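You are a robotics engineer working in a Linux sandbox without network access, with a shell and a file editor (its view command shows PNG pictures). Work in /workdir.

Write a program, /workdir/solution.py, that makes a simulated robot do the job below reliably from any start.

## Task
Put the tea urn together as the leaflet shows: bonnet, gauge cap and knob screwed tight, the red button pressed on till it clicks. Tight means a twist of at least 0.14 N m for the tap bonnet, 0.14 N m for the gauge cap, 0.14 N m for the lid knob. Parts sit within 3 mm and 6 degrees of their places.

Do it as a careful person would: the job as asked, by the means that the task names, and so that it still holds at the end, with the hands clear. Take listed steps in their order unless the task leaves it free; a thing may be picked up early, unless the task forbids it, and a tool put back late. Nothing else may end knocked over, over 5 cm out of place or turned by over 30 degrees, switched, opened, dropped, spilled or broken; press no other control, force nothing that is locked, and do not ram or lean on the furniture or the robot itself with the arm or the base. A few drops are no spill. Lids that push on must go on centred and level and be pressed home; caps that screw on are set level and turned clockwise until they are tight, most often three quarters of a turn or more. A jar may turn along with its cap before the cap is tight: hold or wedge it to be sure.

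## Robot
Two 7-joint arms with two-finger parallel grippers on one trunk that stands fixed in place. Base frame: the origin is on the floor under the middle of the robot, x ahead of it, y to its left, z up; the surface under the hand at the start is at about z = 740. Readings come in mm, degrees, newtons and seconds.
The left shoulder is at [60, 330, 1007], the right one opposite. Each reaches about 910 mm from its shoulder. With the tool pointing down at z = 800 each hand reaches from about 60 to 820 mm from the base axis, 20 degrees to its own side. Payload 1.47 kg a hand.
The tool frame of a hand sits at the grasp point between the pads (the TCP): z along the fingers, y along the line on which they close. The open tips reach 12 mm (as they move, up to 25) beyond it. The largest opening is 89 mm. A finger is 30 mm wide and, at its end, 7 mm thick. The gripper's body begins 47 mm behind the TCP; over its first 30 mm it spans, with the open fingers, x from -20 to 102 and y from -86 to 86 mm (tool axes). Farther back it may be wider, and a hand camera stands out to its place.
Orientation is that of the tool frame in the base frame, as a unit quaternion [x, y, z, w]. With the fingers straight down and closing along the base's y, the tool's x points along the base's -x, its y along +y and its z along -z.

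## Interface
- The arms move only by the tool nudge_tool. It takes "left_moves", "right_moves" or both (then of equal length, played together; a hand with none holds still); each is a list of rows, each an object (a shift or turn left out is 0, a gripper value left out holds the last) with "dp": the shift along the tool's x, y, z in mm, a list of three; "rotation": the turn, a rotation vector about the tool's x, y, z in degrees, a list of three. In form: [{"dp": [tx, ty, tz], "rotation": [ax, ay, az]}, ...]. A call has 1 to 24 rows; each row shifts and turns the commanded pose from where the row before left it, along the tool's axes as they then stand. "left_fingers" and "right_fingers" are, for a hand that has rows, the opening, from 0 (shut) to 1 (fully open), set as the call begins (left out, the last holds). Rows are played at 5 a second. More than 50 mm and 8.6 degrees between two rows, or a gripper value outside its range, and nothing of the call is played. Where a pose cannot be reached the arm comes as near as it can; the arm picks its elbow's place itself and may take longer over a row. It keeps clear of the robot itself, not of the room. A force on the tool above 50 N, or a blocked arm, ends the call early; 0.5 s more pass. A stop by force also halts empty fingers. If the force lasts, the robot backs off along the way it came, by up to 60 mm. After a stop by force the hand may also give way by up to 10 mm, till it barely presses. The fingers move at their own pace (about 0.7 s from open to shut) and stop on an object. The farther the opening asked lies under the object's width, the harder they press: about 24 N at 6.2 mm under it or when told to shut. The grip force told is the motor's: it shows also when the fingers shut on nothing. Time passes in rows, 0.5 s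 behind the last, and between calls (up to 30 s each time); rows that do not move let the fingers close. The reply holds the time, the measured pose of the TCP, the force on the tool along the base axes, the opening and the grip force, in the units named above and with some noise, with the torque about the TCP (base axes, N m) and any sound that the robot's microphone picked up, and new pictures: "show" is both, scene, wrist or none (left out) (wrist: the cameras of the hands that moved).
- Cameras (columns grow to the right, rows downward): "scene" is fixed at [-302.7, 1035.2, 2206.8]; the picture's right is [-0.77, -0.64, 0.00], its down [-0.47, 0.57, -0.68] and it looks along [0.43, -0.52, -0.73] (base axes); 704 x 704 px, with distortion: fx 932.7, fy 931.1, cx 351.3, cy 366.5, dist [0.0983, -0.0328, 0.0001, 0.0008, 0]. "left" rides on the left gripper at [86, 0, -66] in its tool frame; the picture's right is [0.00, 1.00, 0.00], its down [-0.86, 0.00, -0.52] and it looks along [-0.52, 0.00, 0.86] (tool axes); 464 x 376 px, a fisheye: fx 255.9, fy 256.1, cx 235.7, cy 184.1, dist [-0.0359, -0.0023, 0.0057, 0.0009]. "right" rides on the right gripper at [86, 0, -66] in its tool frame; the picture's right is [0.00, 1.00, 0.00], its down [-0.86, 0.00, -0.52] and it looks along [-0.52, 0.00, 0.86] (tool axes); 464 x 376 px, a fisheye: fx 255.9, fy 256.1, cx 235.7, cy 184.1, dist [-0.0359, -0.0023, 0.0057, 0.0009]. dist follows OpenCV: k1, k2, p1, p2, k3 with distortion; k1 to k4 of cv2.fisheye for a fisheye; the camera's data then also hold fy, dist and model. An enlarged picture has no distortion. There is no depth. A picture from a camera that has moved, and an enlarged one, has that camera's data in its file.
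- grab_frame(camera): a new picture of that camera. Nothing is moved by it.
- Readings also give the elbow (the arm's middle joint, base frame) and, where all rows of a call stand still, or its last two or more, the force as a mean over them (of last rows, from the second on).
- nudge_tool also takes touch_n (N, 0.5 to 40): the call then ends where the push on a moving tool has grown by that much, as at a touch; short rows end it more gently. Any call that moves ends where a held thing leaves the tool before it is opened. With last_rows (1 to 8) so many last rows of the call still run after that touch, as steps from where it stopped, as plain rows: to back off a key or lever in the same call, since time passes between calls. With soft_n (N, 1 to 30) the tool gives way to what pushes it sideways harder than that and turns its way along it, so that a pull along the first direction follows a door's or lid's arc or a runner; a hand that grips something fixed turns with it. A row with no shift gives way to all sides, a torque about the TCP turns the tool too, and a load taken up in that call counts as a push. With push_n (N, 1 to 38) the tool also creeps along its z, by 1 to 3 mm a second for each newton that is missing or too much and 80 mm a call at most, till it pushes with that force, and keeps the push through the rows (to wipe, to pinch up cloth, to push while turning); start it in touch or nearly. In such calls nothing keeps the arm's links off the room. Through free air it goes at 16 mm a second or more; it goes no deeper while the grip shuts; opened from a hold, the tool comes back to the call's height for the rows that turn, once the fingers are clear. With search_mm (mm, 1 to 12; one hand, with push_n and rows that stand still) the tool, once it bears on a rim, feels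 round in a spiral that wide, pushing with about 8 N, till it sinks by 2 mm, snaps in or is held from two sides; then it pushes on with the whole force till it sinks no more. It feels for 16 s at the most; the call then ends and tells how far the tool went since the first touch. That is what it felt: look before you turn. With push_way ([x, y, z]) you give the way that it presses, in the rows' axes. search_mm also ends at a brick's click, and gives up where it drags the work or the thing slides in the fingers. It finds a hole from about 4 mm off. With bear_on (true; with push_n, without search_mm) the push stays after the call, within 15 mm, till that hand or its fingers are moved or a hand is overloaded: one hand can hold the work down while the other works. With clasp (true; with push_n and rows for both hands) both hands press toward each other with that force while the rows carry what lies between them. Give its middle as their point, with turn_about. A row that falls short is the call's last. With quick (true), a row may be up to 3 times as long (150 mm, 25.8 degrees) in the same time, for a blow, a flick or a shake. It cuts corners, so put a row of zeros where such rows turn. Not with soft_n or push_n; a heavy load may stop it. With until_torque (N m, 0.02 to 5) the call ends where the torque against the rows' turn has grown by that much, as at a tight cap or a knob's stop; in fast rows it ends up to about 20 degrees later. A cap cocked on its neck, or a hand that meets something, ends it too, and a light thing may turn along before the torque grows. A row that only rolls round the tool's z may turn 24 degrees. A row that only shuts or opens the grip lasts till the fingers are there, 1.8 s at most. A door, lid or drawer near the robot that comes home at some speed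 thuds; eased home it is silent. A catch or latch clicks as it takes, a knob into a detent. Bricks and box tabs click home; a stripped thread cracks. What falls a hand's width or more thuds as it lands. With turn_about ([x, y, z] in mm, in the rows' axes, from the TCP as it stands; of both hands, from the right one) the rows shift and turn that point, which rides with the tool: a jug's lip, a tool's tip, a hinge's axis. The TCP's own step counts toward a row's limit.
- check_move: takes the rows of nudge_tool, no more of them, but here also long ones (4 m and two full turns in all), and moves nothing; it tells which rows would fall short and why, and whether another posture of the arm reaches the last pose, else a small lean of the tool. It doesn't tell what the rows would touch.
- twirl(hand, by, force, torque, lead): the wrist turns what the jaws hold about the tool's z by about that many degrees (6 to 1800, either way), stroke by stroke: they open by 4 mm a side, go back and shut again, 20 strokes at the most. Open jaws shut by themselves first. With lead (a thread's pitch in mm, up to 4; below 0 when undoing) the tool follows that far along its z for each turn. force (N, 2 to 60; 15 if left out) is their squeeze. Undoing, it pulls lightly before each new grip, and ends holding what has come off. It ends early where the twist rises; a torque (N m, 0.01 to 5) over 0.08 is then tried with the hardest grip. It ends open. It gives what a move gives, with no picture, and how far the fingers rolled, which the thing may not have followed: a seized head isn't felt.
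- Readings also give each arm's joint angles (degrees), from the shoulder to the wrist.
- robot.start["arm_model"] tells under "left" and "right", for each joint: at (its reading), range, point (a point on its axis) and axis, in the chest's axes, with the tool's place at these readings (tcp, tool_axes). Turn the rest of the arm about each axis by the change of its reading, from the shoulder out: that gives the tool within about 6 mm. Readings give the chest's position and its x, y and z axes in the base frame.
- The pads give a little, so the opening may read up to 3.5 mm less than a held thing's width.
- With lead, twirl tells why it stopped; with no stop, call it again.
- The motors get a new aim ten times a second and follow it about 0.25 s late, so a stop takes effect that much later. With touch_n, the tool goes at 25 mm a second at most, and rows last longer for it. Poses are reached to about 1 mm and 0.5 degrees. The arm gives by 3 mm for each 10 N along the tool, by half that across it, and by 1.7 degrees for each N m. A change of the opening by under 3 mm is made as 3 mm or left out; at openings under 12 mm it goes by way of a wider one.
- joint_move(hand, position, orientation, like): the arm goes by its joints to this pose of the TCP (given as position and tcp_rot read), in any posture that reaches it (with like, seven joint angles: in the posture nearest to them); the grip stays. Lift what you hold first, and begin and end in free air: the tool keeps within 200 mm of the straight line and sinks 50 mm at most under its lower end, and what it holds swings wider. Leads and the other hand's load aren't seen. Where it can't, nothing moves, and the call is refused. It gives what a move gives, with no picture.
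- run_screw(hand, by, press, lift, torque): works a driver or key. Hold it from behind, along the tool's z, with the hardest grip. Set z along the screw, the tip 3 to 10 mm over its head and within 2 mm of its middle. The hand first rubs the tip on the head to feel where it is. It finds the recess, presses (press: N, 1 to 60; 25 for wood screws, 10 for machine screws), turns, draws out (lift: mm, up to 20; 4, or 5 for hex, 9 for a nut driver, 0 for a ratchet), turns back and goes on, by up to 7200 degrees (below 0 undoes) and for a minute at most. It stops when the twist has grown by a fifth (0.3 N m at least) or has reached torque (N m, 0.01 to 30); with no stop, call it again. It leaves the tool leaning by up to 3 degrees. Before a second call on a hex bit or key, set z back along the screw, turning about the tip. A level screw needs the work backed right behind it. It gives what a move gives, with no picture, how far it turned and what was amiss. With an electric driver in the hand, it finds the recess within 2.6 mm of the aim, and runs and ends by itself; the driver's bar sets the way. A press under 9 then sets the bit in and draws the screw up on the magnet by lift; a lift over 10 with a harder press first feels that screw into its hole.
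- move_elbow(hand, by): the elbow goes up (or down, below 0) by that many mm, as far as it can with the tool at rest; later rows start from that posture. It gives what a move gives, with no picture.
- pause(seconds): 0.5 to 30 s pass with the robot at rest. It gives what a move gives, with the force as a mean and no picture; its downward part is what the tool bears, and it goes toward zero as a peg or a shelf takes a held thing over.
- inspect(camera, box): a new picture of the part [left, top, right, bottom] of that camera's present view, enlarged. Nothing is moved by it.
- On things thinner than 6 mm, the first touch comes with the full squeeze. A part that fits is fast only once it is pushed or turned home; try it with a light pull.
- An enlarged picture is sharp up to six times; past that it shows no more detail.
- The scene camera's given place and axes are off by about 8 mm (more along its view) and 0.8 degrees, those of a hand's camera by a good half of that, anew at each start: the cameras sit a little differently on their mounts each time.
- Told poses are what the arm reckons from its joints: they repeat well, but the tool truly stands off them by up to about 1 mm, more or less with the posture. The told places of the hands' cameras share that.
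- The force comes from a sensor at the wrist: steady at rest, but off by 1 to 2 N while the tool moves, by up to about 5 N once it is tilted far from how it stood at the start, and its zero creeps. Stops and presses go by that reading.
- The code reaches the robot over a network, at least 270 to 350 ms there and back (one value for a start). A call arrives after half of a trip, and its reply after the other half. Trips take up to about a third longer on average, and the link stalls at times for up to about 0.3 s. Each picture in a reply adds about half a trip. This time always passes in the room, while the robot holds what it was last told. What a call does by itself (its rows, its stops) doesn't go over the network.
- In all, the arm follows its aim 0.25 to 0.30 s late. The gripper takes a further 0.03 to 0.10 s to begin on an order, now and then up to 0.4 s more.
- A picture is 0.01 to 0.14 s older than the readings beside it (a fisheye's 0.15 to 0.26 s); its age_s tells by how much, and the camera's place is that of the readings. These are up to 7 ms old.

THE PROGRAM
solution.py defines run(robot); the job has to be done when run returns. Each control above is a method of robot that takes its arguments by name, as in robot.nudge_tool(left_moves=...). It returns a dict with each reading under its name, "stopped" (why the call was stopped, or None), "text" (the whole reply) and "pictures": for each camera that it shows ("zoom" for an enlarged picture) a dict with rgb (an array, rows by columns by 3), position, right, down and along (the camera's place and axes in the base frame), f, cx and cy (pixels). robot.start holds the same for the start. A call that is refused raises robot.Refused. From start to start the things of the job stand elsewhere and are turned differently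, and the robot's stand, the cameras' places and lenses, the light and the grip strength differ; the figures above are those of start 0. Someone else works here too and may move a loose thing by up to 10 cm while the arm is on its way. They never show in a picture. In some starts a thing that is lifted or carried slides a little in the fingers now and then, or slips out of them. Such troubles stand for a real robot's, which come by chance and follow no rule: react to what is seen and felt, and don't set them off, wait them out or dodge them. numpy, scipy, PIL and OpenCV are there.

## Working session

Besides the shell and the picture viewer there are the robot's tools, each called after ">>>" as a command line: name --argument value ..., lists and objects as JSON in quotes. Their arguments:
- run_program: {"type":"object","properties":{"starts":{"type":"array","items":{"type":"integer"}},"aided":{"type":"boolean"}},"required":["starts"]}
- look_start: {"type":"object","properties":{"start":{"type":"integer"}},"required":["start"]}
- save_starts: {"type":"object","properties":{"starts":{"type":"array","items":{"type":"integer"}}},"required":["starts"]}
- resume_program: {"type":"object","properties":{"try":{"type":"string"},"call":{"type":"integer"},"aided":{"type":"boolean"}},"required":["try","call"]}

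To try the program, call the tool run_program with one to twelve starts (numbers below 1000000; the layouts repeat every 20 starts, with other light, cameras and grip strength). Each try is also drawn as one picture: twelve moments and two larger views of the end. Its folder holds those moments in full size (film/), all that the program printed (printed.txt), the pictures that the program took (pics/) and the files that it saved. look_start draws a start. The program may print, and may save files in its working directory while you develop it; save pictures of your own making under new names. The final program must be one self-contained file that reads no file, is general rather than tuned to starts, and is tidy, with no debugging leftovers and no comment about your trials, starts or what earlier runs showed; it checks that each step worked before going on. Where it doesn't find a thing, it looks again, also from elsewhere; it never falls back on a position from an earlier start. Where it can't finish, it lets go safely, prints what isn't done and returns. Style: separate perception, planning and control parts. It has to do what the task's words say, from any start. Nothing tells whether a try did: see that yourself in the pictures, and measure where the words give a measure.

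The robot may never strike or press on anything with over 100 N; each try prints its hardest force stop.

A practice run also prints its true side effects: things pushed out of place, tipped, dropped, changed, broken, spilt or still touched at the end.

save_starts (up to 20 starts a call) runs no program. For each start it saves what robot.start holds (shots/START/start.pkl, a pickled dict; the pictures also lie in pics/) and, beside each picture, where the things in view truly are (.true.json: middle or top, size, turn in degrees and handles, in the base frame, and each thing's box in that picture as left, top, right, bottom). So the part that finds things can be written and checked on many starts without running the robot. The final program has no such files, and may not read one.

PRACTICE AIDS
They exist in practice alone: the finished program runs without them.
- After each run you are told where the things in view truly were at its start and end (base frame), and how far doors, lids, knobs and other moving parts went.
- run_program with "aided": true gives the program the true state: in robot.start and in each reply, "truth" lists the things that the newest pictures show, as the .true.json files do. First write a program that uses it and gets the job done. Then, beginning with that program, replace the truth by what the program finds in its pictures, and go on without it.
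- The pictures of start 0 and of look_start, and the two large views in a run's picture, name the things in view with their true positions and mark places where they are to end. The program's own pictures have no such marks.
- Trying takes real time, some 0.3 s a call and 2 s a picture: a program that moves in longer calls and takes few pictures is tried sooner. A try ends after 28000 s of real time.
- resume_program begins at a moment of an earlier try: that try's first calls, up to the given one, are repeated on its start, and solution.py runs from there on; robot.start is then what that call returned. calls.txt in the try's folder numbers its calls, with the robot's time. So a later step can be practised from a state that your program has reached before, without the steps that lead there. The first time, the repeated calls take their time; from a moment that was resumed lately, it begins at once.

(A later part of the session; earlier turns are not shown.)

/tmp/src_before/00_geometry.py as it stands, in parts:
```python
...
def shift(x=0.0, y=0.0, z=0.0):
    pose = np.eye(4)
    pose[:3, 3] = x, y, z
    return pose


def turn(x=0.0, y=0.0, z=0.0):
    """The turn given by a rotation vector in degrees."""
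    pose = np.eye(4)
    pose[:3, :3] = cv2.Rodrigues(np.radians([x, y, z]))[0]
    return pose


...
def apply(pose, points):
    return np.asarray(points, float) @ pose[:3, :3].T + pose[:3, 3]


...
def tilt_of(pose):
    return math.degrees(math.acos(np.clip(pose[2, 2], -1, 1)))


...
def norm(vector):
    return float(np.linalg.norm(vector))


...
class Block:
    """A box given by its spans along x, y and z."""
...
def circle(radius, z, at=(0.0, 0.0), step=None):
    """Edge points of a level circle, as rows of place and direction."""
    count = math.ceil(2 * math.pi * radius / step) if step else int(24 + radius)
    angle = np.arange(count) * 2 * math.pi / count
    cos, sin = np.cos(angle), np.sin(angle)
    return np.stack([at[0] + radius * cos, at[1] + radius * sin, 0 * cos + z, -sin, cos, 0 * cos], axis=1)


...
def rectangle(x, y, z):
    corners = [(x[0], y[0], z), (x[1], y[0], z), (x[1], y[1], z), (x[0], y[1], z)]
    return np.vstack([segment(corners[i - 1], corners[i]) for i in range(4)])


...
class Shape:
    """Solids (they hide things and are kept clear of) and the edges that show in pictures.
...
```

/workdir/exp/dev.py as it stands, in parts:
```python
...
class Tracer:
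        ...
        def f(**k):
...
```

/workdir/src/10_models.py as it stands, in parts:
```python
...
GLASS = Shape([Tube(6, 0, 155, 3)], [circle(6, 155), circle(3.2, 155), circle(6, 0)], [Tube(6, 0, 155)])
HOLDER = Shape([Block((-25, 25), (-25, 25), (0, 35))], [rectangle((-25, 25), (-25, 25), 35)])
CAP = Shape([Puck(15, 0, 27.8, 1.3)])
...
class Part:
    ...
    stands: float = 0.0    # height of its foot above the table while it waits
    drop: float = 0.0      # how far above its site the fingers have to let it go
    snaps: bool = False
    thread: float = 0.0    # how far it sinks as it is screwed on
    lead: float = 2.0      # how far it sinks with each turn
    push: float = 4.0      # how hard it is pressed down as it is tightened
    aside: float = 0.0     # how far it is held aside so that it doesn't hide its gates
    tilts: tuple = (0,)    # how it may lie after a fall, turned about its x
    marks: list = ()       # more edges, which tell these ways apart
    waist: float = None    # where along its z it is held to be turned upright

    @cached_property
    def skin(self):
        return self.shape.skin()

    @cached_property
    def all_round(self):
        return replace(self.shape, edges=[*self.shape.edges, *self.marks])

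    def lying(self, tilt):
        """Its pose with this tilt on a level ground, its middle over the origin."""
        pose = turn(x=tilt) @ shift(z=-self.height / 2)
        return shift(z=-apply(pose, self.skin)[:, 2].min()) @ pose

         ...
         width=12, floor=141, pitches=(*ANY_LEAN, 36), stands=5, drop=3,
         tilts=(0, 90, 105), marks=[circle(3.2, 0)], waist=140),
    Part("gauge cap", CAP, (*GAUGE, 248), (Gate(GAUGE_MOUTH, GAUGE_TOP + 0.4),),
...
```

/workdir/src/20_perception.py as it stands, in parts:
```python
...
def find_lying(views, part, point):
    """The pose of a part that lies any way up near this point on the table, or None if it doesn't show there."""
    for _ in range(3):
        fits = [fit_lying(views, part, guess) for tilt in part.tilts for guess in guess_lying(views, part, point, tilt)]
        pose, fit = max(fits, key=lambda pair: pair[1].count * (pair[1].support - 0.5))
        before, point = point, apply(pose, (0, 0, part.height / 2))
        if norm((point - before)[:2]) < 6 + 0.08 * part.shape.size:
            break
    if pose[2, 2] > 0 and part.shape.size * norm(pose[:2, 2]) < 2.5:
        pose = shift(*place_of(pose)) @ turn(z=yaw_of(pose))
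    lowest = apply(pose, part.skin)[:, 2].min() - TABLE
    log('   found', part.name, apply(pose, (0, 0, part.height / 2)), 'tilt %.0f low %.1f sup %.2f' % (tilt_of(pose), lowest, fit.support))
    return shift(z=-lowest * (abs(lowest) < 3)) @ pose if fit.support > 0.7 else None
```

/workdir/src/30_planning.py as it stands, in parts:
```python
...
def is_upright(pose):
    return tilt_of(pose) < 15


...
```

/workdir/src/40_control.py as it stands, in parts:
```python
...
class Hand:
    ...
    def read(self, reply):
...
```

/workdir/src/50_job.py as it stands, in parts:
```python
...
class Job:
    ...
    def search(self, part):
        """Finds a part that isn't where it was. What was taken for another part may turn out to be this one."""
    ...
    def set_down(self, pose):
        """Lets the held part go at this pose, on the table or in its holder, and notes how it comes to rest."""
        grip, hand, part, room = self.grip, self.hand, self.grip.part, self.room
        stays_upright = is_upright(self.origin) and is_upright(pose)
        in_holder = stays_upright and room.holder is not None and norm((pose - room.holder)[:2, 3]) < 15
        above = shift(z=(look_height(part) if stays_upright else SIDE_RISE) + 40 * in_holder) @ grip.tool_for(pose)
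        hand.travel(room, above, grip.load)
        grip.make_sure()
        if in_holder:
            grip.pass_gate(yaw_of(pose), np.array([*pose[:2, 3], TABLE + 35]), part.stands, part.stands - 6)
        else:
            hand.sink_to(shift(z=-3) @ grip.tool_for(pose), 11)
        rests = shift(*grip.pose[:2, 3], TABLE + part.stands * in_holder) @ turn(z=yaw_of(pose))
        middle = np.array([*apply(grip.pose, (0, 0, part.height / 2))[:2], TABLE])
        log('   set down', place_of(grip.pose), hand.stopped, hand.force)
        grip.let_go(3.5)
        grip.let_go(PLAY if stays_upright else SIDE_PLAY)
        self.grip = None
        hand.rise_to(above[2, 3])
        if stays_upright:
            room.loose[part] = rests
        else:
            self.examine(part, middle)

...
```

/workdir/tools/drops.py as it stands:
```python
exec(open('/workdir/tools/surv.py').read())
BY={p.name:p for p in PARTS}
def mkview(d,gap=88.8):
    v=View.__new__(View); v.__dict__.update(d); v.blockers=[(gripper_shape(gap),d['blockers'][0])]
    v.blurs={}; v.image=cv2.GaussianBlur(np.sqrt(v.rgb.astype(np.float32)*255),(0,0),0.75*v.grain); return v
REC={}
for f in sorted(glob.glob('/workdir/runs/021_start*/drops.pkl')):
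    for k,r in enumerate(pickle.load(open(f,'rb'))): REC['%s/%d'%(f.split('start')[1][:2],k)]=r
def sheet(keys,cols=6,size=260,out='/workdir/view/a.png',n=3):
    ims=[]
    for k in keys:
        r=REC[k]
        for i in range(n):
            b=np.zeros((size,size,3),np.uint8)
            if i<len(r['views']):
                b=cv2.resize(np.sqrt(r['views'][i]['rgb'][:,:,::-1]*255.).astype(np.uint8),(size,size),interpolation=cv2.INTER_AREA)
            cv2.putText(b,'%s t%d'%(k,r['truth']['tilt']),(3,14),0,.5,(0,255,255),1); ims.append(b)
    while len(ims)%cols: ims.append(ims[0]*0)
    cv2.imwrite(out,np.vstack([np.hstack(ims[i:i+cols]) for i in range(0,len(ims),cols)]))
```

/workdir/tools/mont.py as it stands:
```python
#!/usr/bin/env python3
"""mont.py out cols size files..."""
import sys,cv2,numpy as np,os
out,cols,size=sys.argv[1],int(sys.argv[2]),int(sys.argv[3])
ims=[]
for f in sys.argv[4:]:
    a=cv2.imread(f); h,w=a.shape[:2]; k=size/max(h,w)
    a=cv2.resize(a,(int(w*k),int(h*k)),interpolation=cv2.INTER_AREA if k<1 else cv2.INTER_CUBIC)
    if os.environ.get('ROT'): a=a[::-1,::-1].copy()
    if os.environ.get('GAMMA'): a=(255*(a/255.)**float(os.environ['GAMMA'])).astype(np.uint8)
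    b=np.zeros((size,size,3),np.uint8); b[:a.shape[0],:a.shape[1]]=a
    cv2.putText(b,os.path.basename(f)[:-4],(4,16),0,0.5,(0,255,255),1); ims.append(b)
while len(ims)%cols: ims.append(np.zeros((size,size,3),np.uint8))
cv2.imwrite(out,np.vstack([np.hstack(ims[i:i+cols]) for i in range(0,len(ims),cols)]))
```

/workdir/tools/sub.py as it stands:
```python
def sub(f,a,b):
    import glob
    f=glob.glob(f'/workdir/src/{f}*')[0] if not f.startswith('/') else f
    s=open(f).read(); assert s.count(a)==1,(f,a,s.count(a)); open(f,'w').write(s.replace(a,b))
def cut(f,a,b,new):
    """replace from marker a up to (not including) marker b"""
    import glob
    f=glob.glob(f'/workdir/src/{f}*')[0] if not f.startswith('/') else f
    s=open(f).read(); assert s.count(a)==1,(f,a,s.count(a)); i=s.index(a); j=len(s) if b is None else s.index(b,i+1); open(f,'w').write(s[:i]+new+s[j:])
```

```bash
cd /workdir && for s in 30 36 37; do echo "== $s"; grep -E "DROPPED|RESULT|TROUBLE|^plan|found|inhand|   fit |held|TRUTH hover|gap [0-9.]+ [0-9.]+ \[|gate|set down" runs/022_start$s/log.txt | grep -A26 -m1 "tilt 90 final" | cut -c1-170 | tr -s ' ' | awk '!/gate/||++n<5'; done; grep -E "DROPPED|TROUBLE|^plan|found|gap [0-9.]+ [0-9.]+ \[" runs/022_start30/log.txt | head -12 | cut -c1-170
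```

```text
== 30
plan gauge tube right pitch 45 -> 45 yaw -80 -> 130 risk 17 cost 38 tilt 90 final
 gap 11.5 28.0 [ 0. -0.3 -0.2]
 fit 3 at [ 460.96 -9.59 1013.4 ] d [-0.41 0.53 -0.02] [0.21 0.27 0.02] sup 0.74
 fit 4 at [ 460.65 -9.16 1013.77] d [-0.46 -0. 0.35] [ 0. 0.3 -0. ] sup 0.72
 fit 5 at [ 461.13 -9.79 1013.72] d [ 0.04 0.8 -0.05] [ 0.32 -0.02 -0. ] sup 0.75
 inhand gauge tube 0.74 0.75 [-0.42 0.8 0.3 ] [ 0.32 0.28 -0.01]
 fit 6 at [458.94 99.56 740. ] d [-1.08 -0.43 0. ] [ 0. 0. -0.] sup 1.00
 fit 7 at [459.48 99.77 740. ] d [ 0. -0. 0.] [ 0. 0. -0.] sup 0.00
 TRUTH hover gauge tube [460.0, -9.0, 1091.0] z [1014.0, 1169.0] tilt 179 yaw -94.0 age 0
 held [ 460.55 -9.58 1090.9 ] tilt 0.3
 gate 256.0 (0, 0) False [459.66 -10.09 129.4 ] [ 0.1 -0.5 -0.2]
 gate 125.0 (0, 0) True [460.56 -11.29 127.1 ] [ 0.9 -0.6 -0.1]
 gate 125.0 (-1, 0) True [461.4 -9.39 127. ] [ 0.7 -0.7 0. ]
 gate 125.0 (1, 0) True [460.19 -11. 126.84] [ 0.8 -0.3 -0.1]
TROUBLE gauge tube the gauge tube meets something 126 mm above the table
== 36
plan gauge tube right pitch 45 -> 45 yaw -120 -> 130 risk 19 cost 39 tilt 90 final
 gap 11.8 20.4 [-1.1 0.8 0. ]
 fit 5 at [ 460.38 -110.25 1012.83] d [-0.07 0.16 -0.06] [0.07 0.27 0.06] sup 0.81
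 fit 6 at [ 460.33 -110.08 1012.27] d [-0.14 0. -0.61] [0. 0.32 0. ] sup 0.88
 fit 7 at [ 460.15 -109.89 1012.26] d [ 0.02 -0.26 -0.01] [-0.1 -0.01 -0. ] sup 0.86
 inhand gauge tube 0.81 0.86 [-0.12 -0.26 -0.62] [-0.1 0.31 0. ]
 fit 8 at [459.76 -0.79 740. ] d [-0.6 -0.71 0. ] [ 0. 0. -0.] sup 1.00
 fit 9 at [460.06 -0.44 740. ] d [-0. 0. 0.] [ 0. 0. -0.] sup 0.00
 TRUTH hover gauge tube [460.0, -109.0, 1090.0] z [1012.0, 1168.0] tilt 179 yaw -64.0 age 0
 held [ 460.32 -110.35 1090.33] tilt 0.1
 gate 256.0 (0, 0) False [ 459.98 -110.76 129.34] [ 0.4 -0.1 -0.9]
 gate 125.0 (0, 0) True [ 459.78 -110.96 127.04] [ 0.5 0.3 -0.3]
 gate 125.0 (-1, 0) True [ 461.25 -110.15 126.99] [ 0.6 0. -0.7]
 gate 125.0 (1, 0) True [ 460. -110.5 127.16] [ 0.5 0. -0.7]
TROUBLE gauge tube the gauge tube meets something 127 mm above the table
== 37
plan gauge tube right pitch 45 -> 45 yaw -131 -> 130 risk 14 cost 34 tilt 90 final
 gap 11.5 21.2 [0.5 0.1 0.2]
 fit 2 at [ 458.36 -111.63 1013.57] d [ 1.35 1.12 -0.15] [ 0.46 -0.2 0.09] sup 0.87
 fit 3 at [ 457.67 -110.74 1013.46] d [ 1.31 0. -0.25] [-0. -0.17 -0. ] sup 0.88
 fit 4 at [ 458.26 -111.51 1013.4 ] d [ 0.04 0.97 -0.07] [ 0.39 -0.02 -0. ] sup 0.87
 inhand gauge tube 0.87 0.87 [ 1.35 0.97 -0.32] [ 0.39 -0.2 -0. ]
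 fit 5 at [458.71 -0.25 740. ] d [-0.91 -0.21 0. ] [ 0. 0. -0.] sup 1.00
 fit 6 at [459.17 -0.15 740. ] d [0. 0. 0.] [ 0. 0. -0.] sup 0.00
 TRUTH hover gauge tube [459.0, -110.0, 1091.0] z [1013.0, 1168.0] tilt 0 yaw 57.0 age 0
 held [ 458.4 -110.68 1091.06] tilt 0.7
 gate 256.0 (0, 0) False [ 459.85 -110.7 127.45] [ 0.2 -1.1 2.1]
 gate 125.0 (0, 0) True [ 459.75 -110.9 127.35] [ 0.6 -0.7 0.8]
 gate 125.0 (-1, 0) True [ 460.72 -110.44 127.23] [ 0.8 -0.4 0.7]
 gate 125.0 (1, 0) True [ 459.62 -110.9 127.37] [ 0.4 -1. 0.6]
TROUBLE gauge tube the gauge tube meets something 127 mm above the table
plan gauge tube right pitch 0 -> 0 yaw -171 -> -140 risk 2 cost 4 tilt 0 final
   gap 11.5 28.1 [0.1 0.  0.2]
DROPPED gauge tube h 293 [596.0, -285.0, 817.0] tilt 0 age 0
   found gauge tube [ 595.54 -285.64  819.13] tilt 0 low 1.6 sup 0.93
plan gauge tube right pitch 0 -> 0 yaw 180 -> -140 risk 2 cost 4 tilt 0 final
   gap 11.5 27.9 [-0.1 -0.1  0.3]
DROPPED gauge tube h 220 [498.0, -293.0, 746.0] tilt 90 age 0
   found gauge tube [ 497.15 -292.84  746.42] tilt 90 low 0.6 sup 0.99
plan gauge tube right pitch 5 -> 5 yaw -176 -> 120 risk 3 cost 14 tilt 90 ('to', array([521.25, -32.88, 745.71]), 90)
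   gap 11.9 28.0 [-0.1 -0.1  0.1]
   found gauge tube [ 559.74 -101.69  746.46] tilt 90 low 0.5 sup 1.00
plan gauge tube right pitch 5 -> 5 yaw 120 -> -150 risk 5 cost 15 tilt 90 ('to', array([627.12, -61.25, 745.71]), 90)
```

```bash
cd /workdir && grep -h "left the tool" runs/02[012]*/log.txt | grep -v TROUBLE | grep -v "Trouble" | wc -l; for f in runs/02[012]*/log.txt; do python3 - $f <<'E'
import sys,re
L=open(sys.argv[1]).read().split('\n'); part=None; z0=None
for i,l in enumerate(L):
    if l.startswith('plan '): part=' '.join(l.split()[1:3])
    m=re.search(r'p \[\s*([-\d.]+)\s+([-\d.]+)\s+([-\d.]+)\s*\].*gap ([\d.]+) ([\d.]+)',l)
    if l.startswith('   gap '): z0=last; t0=tt; held=float(l.split()[1])>3; n0=i
    if m:
        last=[float(m[k]) for k in (1,2,3)]; tt=int(l.split()[1][:-1])
        if z0 and held and "fingers" in l and "fingers': 0.0" not in l: held=False
        elif z0 and held and float(m[4])<2.5:
            held=False; print(sys.argv[1][5:16],part,'rise %.0f'%(last[2]-z0[2]),'xy %.0f'%((last[0]-z0[0])**2+(last[1]-z0[1])**2)**.5,'t',tt-t0,l.split()[2],'STOP' in l, [round(a) for a in last[:2]])
E
done
```

```text
17
020_start20 leaf basket rise 54 xy 0 t 1 nudge True [644, 321]
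020_start22 tap plunger rise 293 xy 34 t 6 joint True [408, 151]
020_start24 drip pan rise 118 xy 462 t 20 nudge True [679, -30]
020_start24 tap spring rise 58 xy 1 t 3 nudge True [510, -418]
020_start34 drip grid rise 55 xy 0 t 2 nudge True [405, 505]
020_start34 pump stem rise 59 xy 1 t 2 nudge True [370, 201]
020_start35 pump stem rise 56 xy 0 t 2 nudge True [392, 182]
020_start36 water spreader rise 185 xy 1 t 4 nudge True [319, 217]
020_start38 drip grid rise 52 xy 1 t 1 nudge True [300, 234]
020_start38 sealing ring rise 57 xy 1 t 2 nudge True [394, -399]
021_start20 sealing ring rise 117 xy 0 t 3 nudge True [389, -485]
021_start21 water spreader rise 221 xy 0 t 5 nudge True [418, 167]
021_start22 drip grid rise 55 xy 1 t 2 nudge True [426, 496]
021_start24 water spreader rise 51 xy 1 t 1 nudge True [337, 192]
021_start27 drip grid rise 56 xy 0 t 2 nudge True [311, 220]
021_start29 pump stem rise 59 xy 0 t 2 nudge True [368, 498]
021_start31 lid knob rise 130 xy 1 t 7 nudge True [741, -403]
```

```bash
cd /workdir && for s in 29 37 33; do echo "== $s"; grep -E "DROPPED|RESULT|TROUBLE|^plan|found" runs/022_start$s/log.txt | cut -c1-150 | tr -s ' ' | uniq | tail -22 | head -16; done
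```

```text
== 29
 found gauge tube [ 596.29 -440.21 761.47] tilt 106 low -5.1 sup 0.68
 found gauge tube [ 423.93 -479.86 764.81] tilt 109 low -6.4 sup 0.47
 found gauge tube [ 585.81 -722.81 770.86] tilt 102 low 9.5 sup 0.63
 found gauge tube [ 594.43 -456.35 740.12] tilt 72 low -28.8 sup 0.72
TROUBLE gauge tube no hand can take the gauge tube where it is
 found gauge tube [601.67 490.25 740.57] tilt 89 low -6.2 sup 0.65
 found gauge tube [ 595.06 -456.06 740.69] tilt 72 low -28.1 sup 0.61
 found gauge tube [ 427.94 -699.69 766.49] tilt 105 low 1.5 sup 0.61
 found gauge tube [ 595.37 -723.43 744.44] tilt 93 low -6.0 sup 0.58
 found gauge tube [ 593.39 -441.82 765.29] tilt 108 low -3.5 sup 0.73
TROUBLE gauge tube no hand can take the gauge tube where it is
 found gauge tube [601.76 490.55 739.63] tilt 89 low -7.7 sup 0.66
 found gauge tube [ 595.83 -457.14 741.43] tilt 100 low -18.2 sup 0.68
 found gauge tube [ 405.23 -521.13 762.2 ] tilt 109 low -8.2 sup 0.56
 found gauge tube [ 585.64 -722.69 769.39] tilt 102 low 7.8 sup 0.63
 found gauge tube [ 592.39 -443.89 764.6 ] tilt 113 low -11.0 sup 0.69
== 37
plan gauge tube right pitch 0 -> 0 yaw -180 -> -160 risk 2 cost 4 tilt 0 final
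DROPPED gauge tube h 295 [549.0, -470.0, 746.0] tilt 90 age 0
 found gauge tube [ 548.64 -470.03 748.03] tilt 89 low 1.2 sup 0.98
TROUBLE gauge tube no hand can take the gauge tube where it is
 found gauge tube [ 548.46 -469.98 747.85] tilt 89 low 1.0 sup 0.99
TROUBLE gauge tube no hand can take the gauge tube where it is
 found gauge tube [ 548.16 -469.8 745.7 ] tilt 90 low -0.2 sup 0.98
plan gauge tube right pitch 45 -> 45 yaw -131 -> 130 risk 14 cost 34 tilt 90 final
TROUBLE gauge tube the gauge tube meets something 127 mm above the table
 found gauge tube [ 547.09 -468.9 746.02] tilt 90 low 0.0 sup 0.98
TROUBLE gauge tube no hand can take the gauge tube where it is
 found gauge tube [ 547.14 -468.88 746.81] tilt 89 low 0.2 sup 0.98
TROUBLE gauge tube no hand can take the gauge tube where it is
 found gauge tube [ 547.12 -468.92 746.25] tilt 90 low -0.1 sup 0.98
TROUBLE gauge tube no hand can take the gauge tube where it is
RESULT gauge tube t89 (no hand can take the gauge tub) search t89 (no hand can take the gauge tub) search t90 (the gauge tube meets something) t90 (no
== 33
 found drip pan [600.73 379.58 768. ] tilt 91 low -0.1 sup 0.97
plan drip pan left pitch 16 -> 54 yaw -180 -> -180 risk 2 cost 14 tilt 91 ('to', array([596.4 , 400. , 750.04]), 21)
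 found drip pan [599.11 398.78 750.51] tilt 0 low 0.5 sup 1.00
RESULT drip pan t179 t91 t0
plan pump stem left pitch 12 -> 12 yaw 165 -> 0 risk 2 cost 12 tilt 0 final
DROPPED pump stem h 131 [105.0, 245.0, 15.0] tilt 100 age 0
RESULT pump stem FAIL floor
plan tap plunger left pitch 10 -> 10 yaw -90 -> 25 risk 5 cost 13 tilt 0 final
DROPPED tap plunger h 129 [400.0, 30.0, 751.0] tilt 83 age 0
 found tap plunger [399.02 30.33 750.75] tilt 83 low 0.1 sup 0.98
TROUBLE tap plunger no hand can take the tap plunger where it is
 found tap plunger [398.84 30.07 751.04] tilt 83 low 0.4 sup 0.99
TROUBLE tap plunger no hand can take the tap plunger where it is
 found tap plunger [399.06 30.03 750.92] tilt 83 low 0.3 sup 0.99
TROUBLE tap plunger no hand can take the tap plunger where it is
 found tap plunger [399.02 30.06 750.73] tilt 83 low 0.1 sup 1.00
```

```bash
cd /workdir && grep -E "DROPPED|TRUTH examined" runs/022_start29/log.txt | uniq | sed -n 5,7p; n=$(grep -n "DROPPED gauge tube" runs/022_start29/log.txt | tail -1 | cut -d: -f1); sed -n "$n,\$p" runs/022_start29/log.txt | grep -E "inspect|found|lying" | head -14 | cut -c1-150; ls runs/022_start29/pics | grep zoom.png | sed -n 1,24p | tr '\n' ' '
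```

```text
   TRUTH examined drip pan [580.0, 459.0, 768.0] z [740.0, 796.0] tilt 90 yaw -90.0 age 0
   TRUTH examined drip pan [580.0, 464.0, 750.0] z [740.0, 760.0] tilt 0 yaw -90.0 age 0
DROPPED gauge tube h 130 [580.0, -418.0, 822.0] tilt 0 age 0
#278 inspect right 
#283 inspect right 
#288 inspect right 
   lying 0 0 49 0.63 [-2.54  0.41  1.02 -0.37  1.25 -0.    0.05 -0.02  0.07 -0.03  0.14  0.08]
   lying 90 18 31 0.64 [ 0.81 -6.35  7.64 -5.26 -1.73  4.32  0.07  0.11  0.05  0.14 -0.09  0.02]
   lying 90 -162 28 0.62 [ 1.23 -7.22  7.59 -4.24 -1.38  3.86  0.09  0.12  0.05  0.14 -0.07  0.01]
   lying 90 162 -20 0.44 [-1.88  5.03  0.57 -3.38  1.08 -0.86 -0.01  0.   -0.02  0.01  0.01  0.08]
   lying 105 0 12 0.53 [-0.   -0.04 -3.8  12.7  -0.52  2.09 -0.12 -0.01  0.02 -0.08 -0.05  0.01]
   lying 105 180 -0 0.50 [-3.64  0.43 -6.13  1.61  1.42  5.25  0.01 -0.06  0.06 -0.02  0.11  0.01]
   lying 105 -132 62 0.68 [-0.84  5.5  -2.46  3.7   2.97 -2.84 -0.02 -0.04  0.09 -0.08  0.09  0.14]
   lying 0 0 39 0.60 [-2.06 -2.63 -0.18 -1.36  1.21 -0.   -0.12 -0.04  0.17 -0.06 -0.02  0.08]
   lying 90 12 15 0.57 [ 1.11 -1.54  4.16  1.46  0.3   1.77  0.04  0.02  0.03  0.12 -0.11  0.02]
   lying 90 -168 13 0.56 [ 1.2  -1.43  4.07  1.22  0.25  1.63  0.04  0.01  0.03  0.12 -0.1   0.02]
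   lying 90 -126 13 0.54 [ 0.56  1.51 -2.38 -2.52 -3.47  1.55  0.01  0.01 -0.06 -0.01 -0.01 -0.02]
1003_zoom.png 1015_zoom.png 1020_zoom.png 1025_zoom.png 1074_zoom.png 1079_zoom.png 1084_zoom.png 108_zoom.png 1090_zoom.png 1096_zoom.png 1101_zoom.png 1106_zoom.png 1111_zoom.png 1116_zoom.png 115_zoom.png 1170_zoom.png 1183_zoom.png 1194_zoom.png 1202_zoom.png 1207_zoom.png 1212_zoom.png 121_zoom.png 1261_zoom.png 1266_zoom.png 
```

```bash
cd /workdir && grep "DROPPED gauge" runs/022_start29/log.txt; ls runs/022_start29/pics | grep zoom.png | sort -n | sed -n 13,21p | tr '\n' ' '; cd runs/022_start29/pics; GAMMA=0.7 python3 /workdir/tools/mont.py /workdir/view/a.png 3 420 $(ls | grep zoom.png | sort -n | sed -n 16,18p)
```

```text
DROPPED gauge tube h 130 [580.0, -418.0, 822.0] tilt 0 age 0
DROPPED gauge tube h 219 [598.0, -419.0, 839.0] tilt 14 age 0
294_zoom.png 299_zoom.png 304_zoom.png 321_zoom.png 327_zoom.png 332_zoom.png 383_zoom.png 388_zoom.png 393_zoom.png 
```

View /workdir/view/a.png

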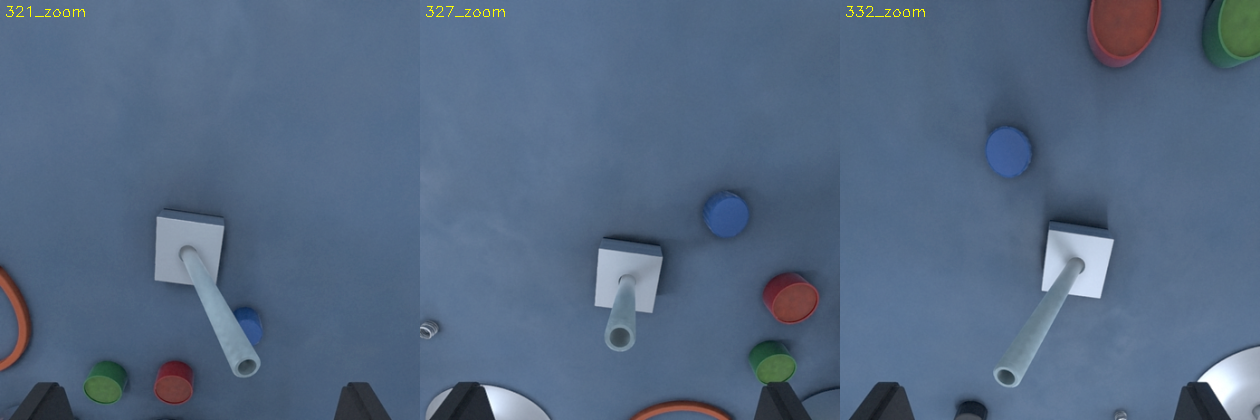

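```bash
cd /workdir && cat > /tmp/e.py <<'E'
import sys; sys.path.insert(0,'/workdir/tools')
from sub import *
sub('10','''    marks: list = ()  ''','''    leans: tuple = ()      # how it may also come to stand in its holder or lean on it
    marks: list = ()  ''')
sub('10','tilts=(0, 90, 105), marks=[circle(3.2, 0)], waist=140)','tilts=(0, 90), leans=(5, 10, 15, 20, 101, 106, 112), marks=[circle(3.2, 0)], waist=151.5)')
cut('10','        """Its pose with this tilt on a level ground','    @cached_property\n    def girth','''        """Its pose with this tilt on a level ground, its middle over the origin. The more it leans in a holder, the higher it jams."""
        pose = turn(x=tilt) @ shift(z=-self.height / 2)
        raised = max(self.stands, HOLDER_TOP - 180 / tilt) if 0 < tilt < 45 else 0.0
        return shift(z=raised - apply(pose, self.skin)[:, 2].min()) @ pose

''')
sub('10','HOLDER = Shape([Block((-25, 25), (-25, 25), (0, 35))], [rectangle((-25, 25), (-25, 25), 35)])','HOLDER_TOP = 35.0\nHOLDER = Shape([Block((-25, 25), (-25, 25), (0, HOLDER_TOP))], [rectangle((-25, 25), (-25, 25), HOLDER_TOP)])')
sub('50','TABLE + 35]','TABLE + HOLDER_TOP]')
sub('20','for tilt in part.tilts for guess','for tilt in (*part.tilts, *part.leans) for guess')
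sub('30','return tilt_of(pose) < 15','return tilt_of(pose) < 30')
E
python3 /tmp/e.py
cat > tools/t_lying.py <<'E'
exec(open('/workdir/tools/drops.py').read())
import multiprocessing as mp, os
cv2.setNumThreads(1)
OFF=float(os.environ.get('OFF',.75))
def job(k):
    r=REC[k]; part=BY[r['name']]; V=[mkview(v) for v in r['views']]; t=r['truth']
    rng=np.random.default_rng(len(k)+int(k[:2])+int(k[3:])*7); a=rng.uniform(0,6.28); p=np.array([*t['centre'][:2],740.])+OFF*(10+.15*part.shape.size)*np.array([np.cos(a),np.sin(a),0])
    L=[]; globals()['log']=lambda *a:L.append(a)
    t0=time.time(); pose=find_lying(V,part,p); f=[a for a in L if 'found' in a[0]][-1]; c=f[2]; tilt=float(f[3].split()[1]); sup=float(f[3].split()[-1])
    bad=abs(tilt-t['tilt'])>6 and not (part is GAUGE_TUBE and abs(180-tilt-t['tilt'])<6) or norm(c-t['centre'])>2.5
    return k,pose,sup,'%s %s n%d true t%d z%d | %s d %s %.1fs'%(k,part.name,len(V),t['tilt'],t['centre'][2],f[3],np.round(c-t['centre'],1),time.time()-t0),bad
if __name__=='__main__':
    keys=[k for k,r in REC.items() if r['views'] and len(BY[r['name']].tilts)>1 and (len(sys.argv)<2 or any(a in r['name'] or a==k for a in sys.argv[1:]))]
    keys.sort(key=lambda k:REC[k]['name'])
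    R=mp.Pool(2).map(job,keys,1)
    if len(sys.argv)<2: pickle.dump(R,open('/tmp/lying.pkl','wb'))
    for k,pose,sup,s,bad in R:
        if bad or pose is None or len(keys)<15: print('BAD' if bad else 'ok ',s)
    for n in sorted({REC[k]['name'] for k in keys}): print(n,sorted(round(x[2],2) for x in R if REC[x[0]]['name']==n and not x[4]))
E
time python3 tools/t_lying.py
```

```text
Still running in the background as job /tmp/bash_jobs.1000/3b222dc0d009 (pid 650).
```

```bash
cd /workdir; ls; wc -l src/*; cat /tmp/bash_jobs.1000/3b222dc0d009/stdout | tail -40; cat /tmp/bash_jobs.1000/3b222dc0d009/rc
```

```text
__pycache__
exp
pics
runs
shots
solution.py
src
src_old1
src_old2
src_old3
src_old4
src_old5
start0
tools
view
   253 src/00_geometry.py
   256 src/10_models.py
   444 src/20_perception.py
   487 src/30_planning.py
   176 src/40_control.py
   180 src/45_grip.py
   363 src/50_job.py
  2159 totalcat: /tmp/bash_jobs.1000/3b222dc0d009/rc: No such file or directory
```

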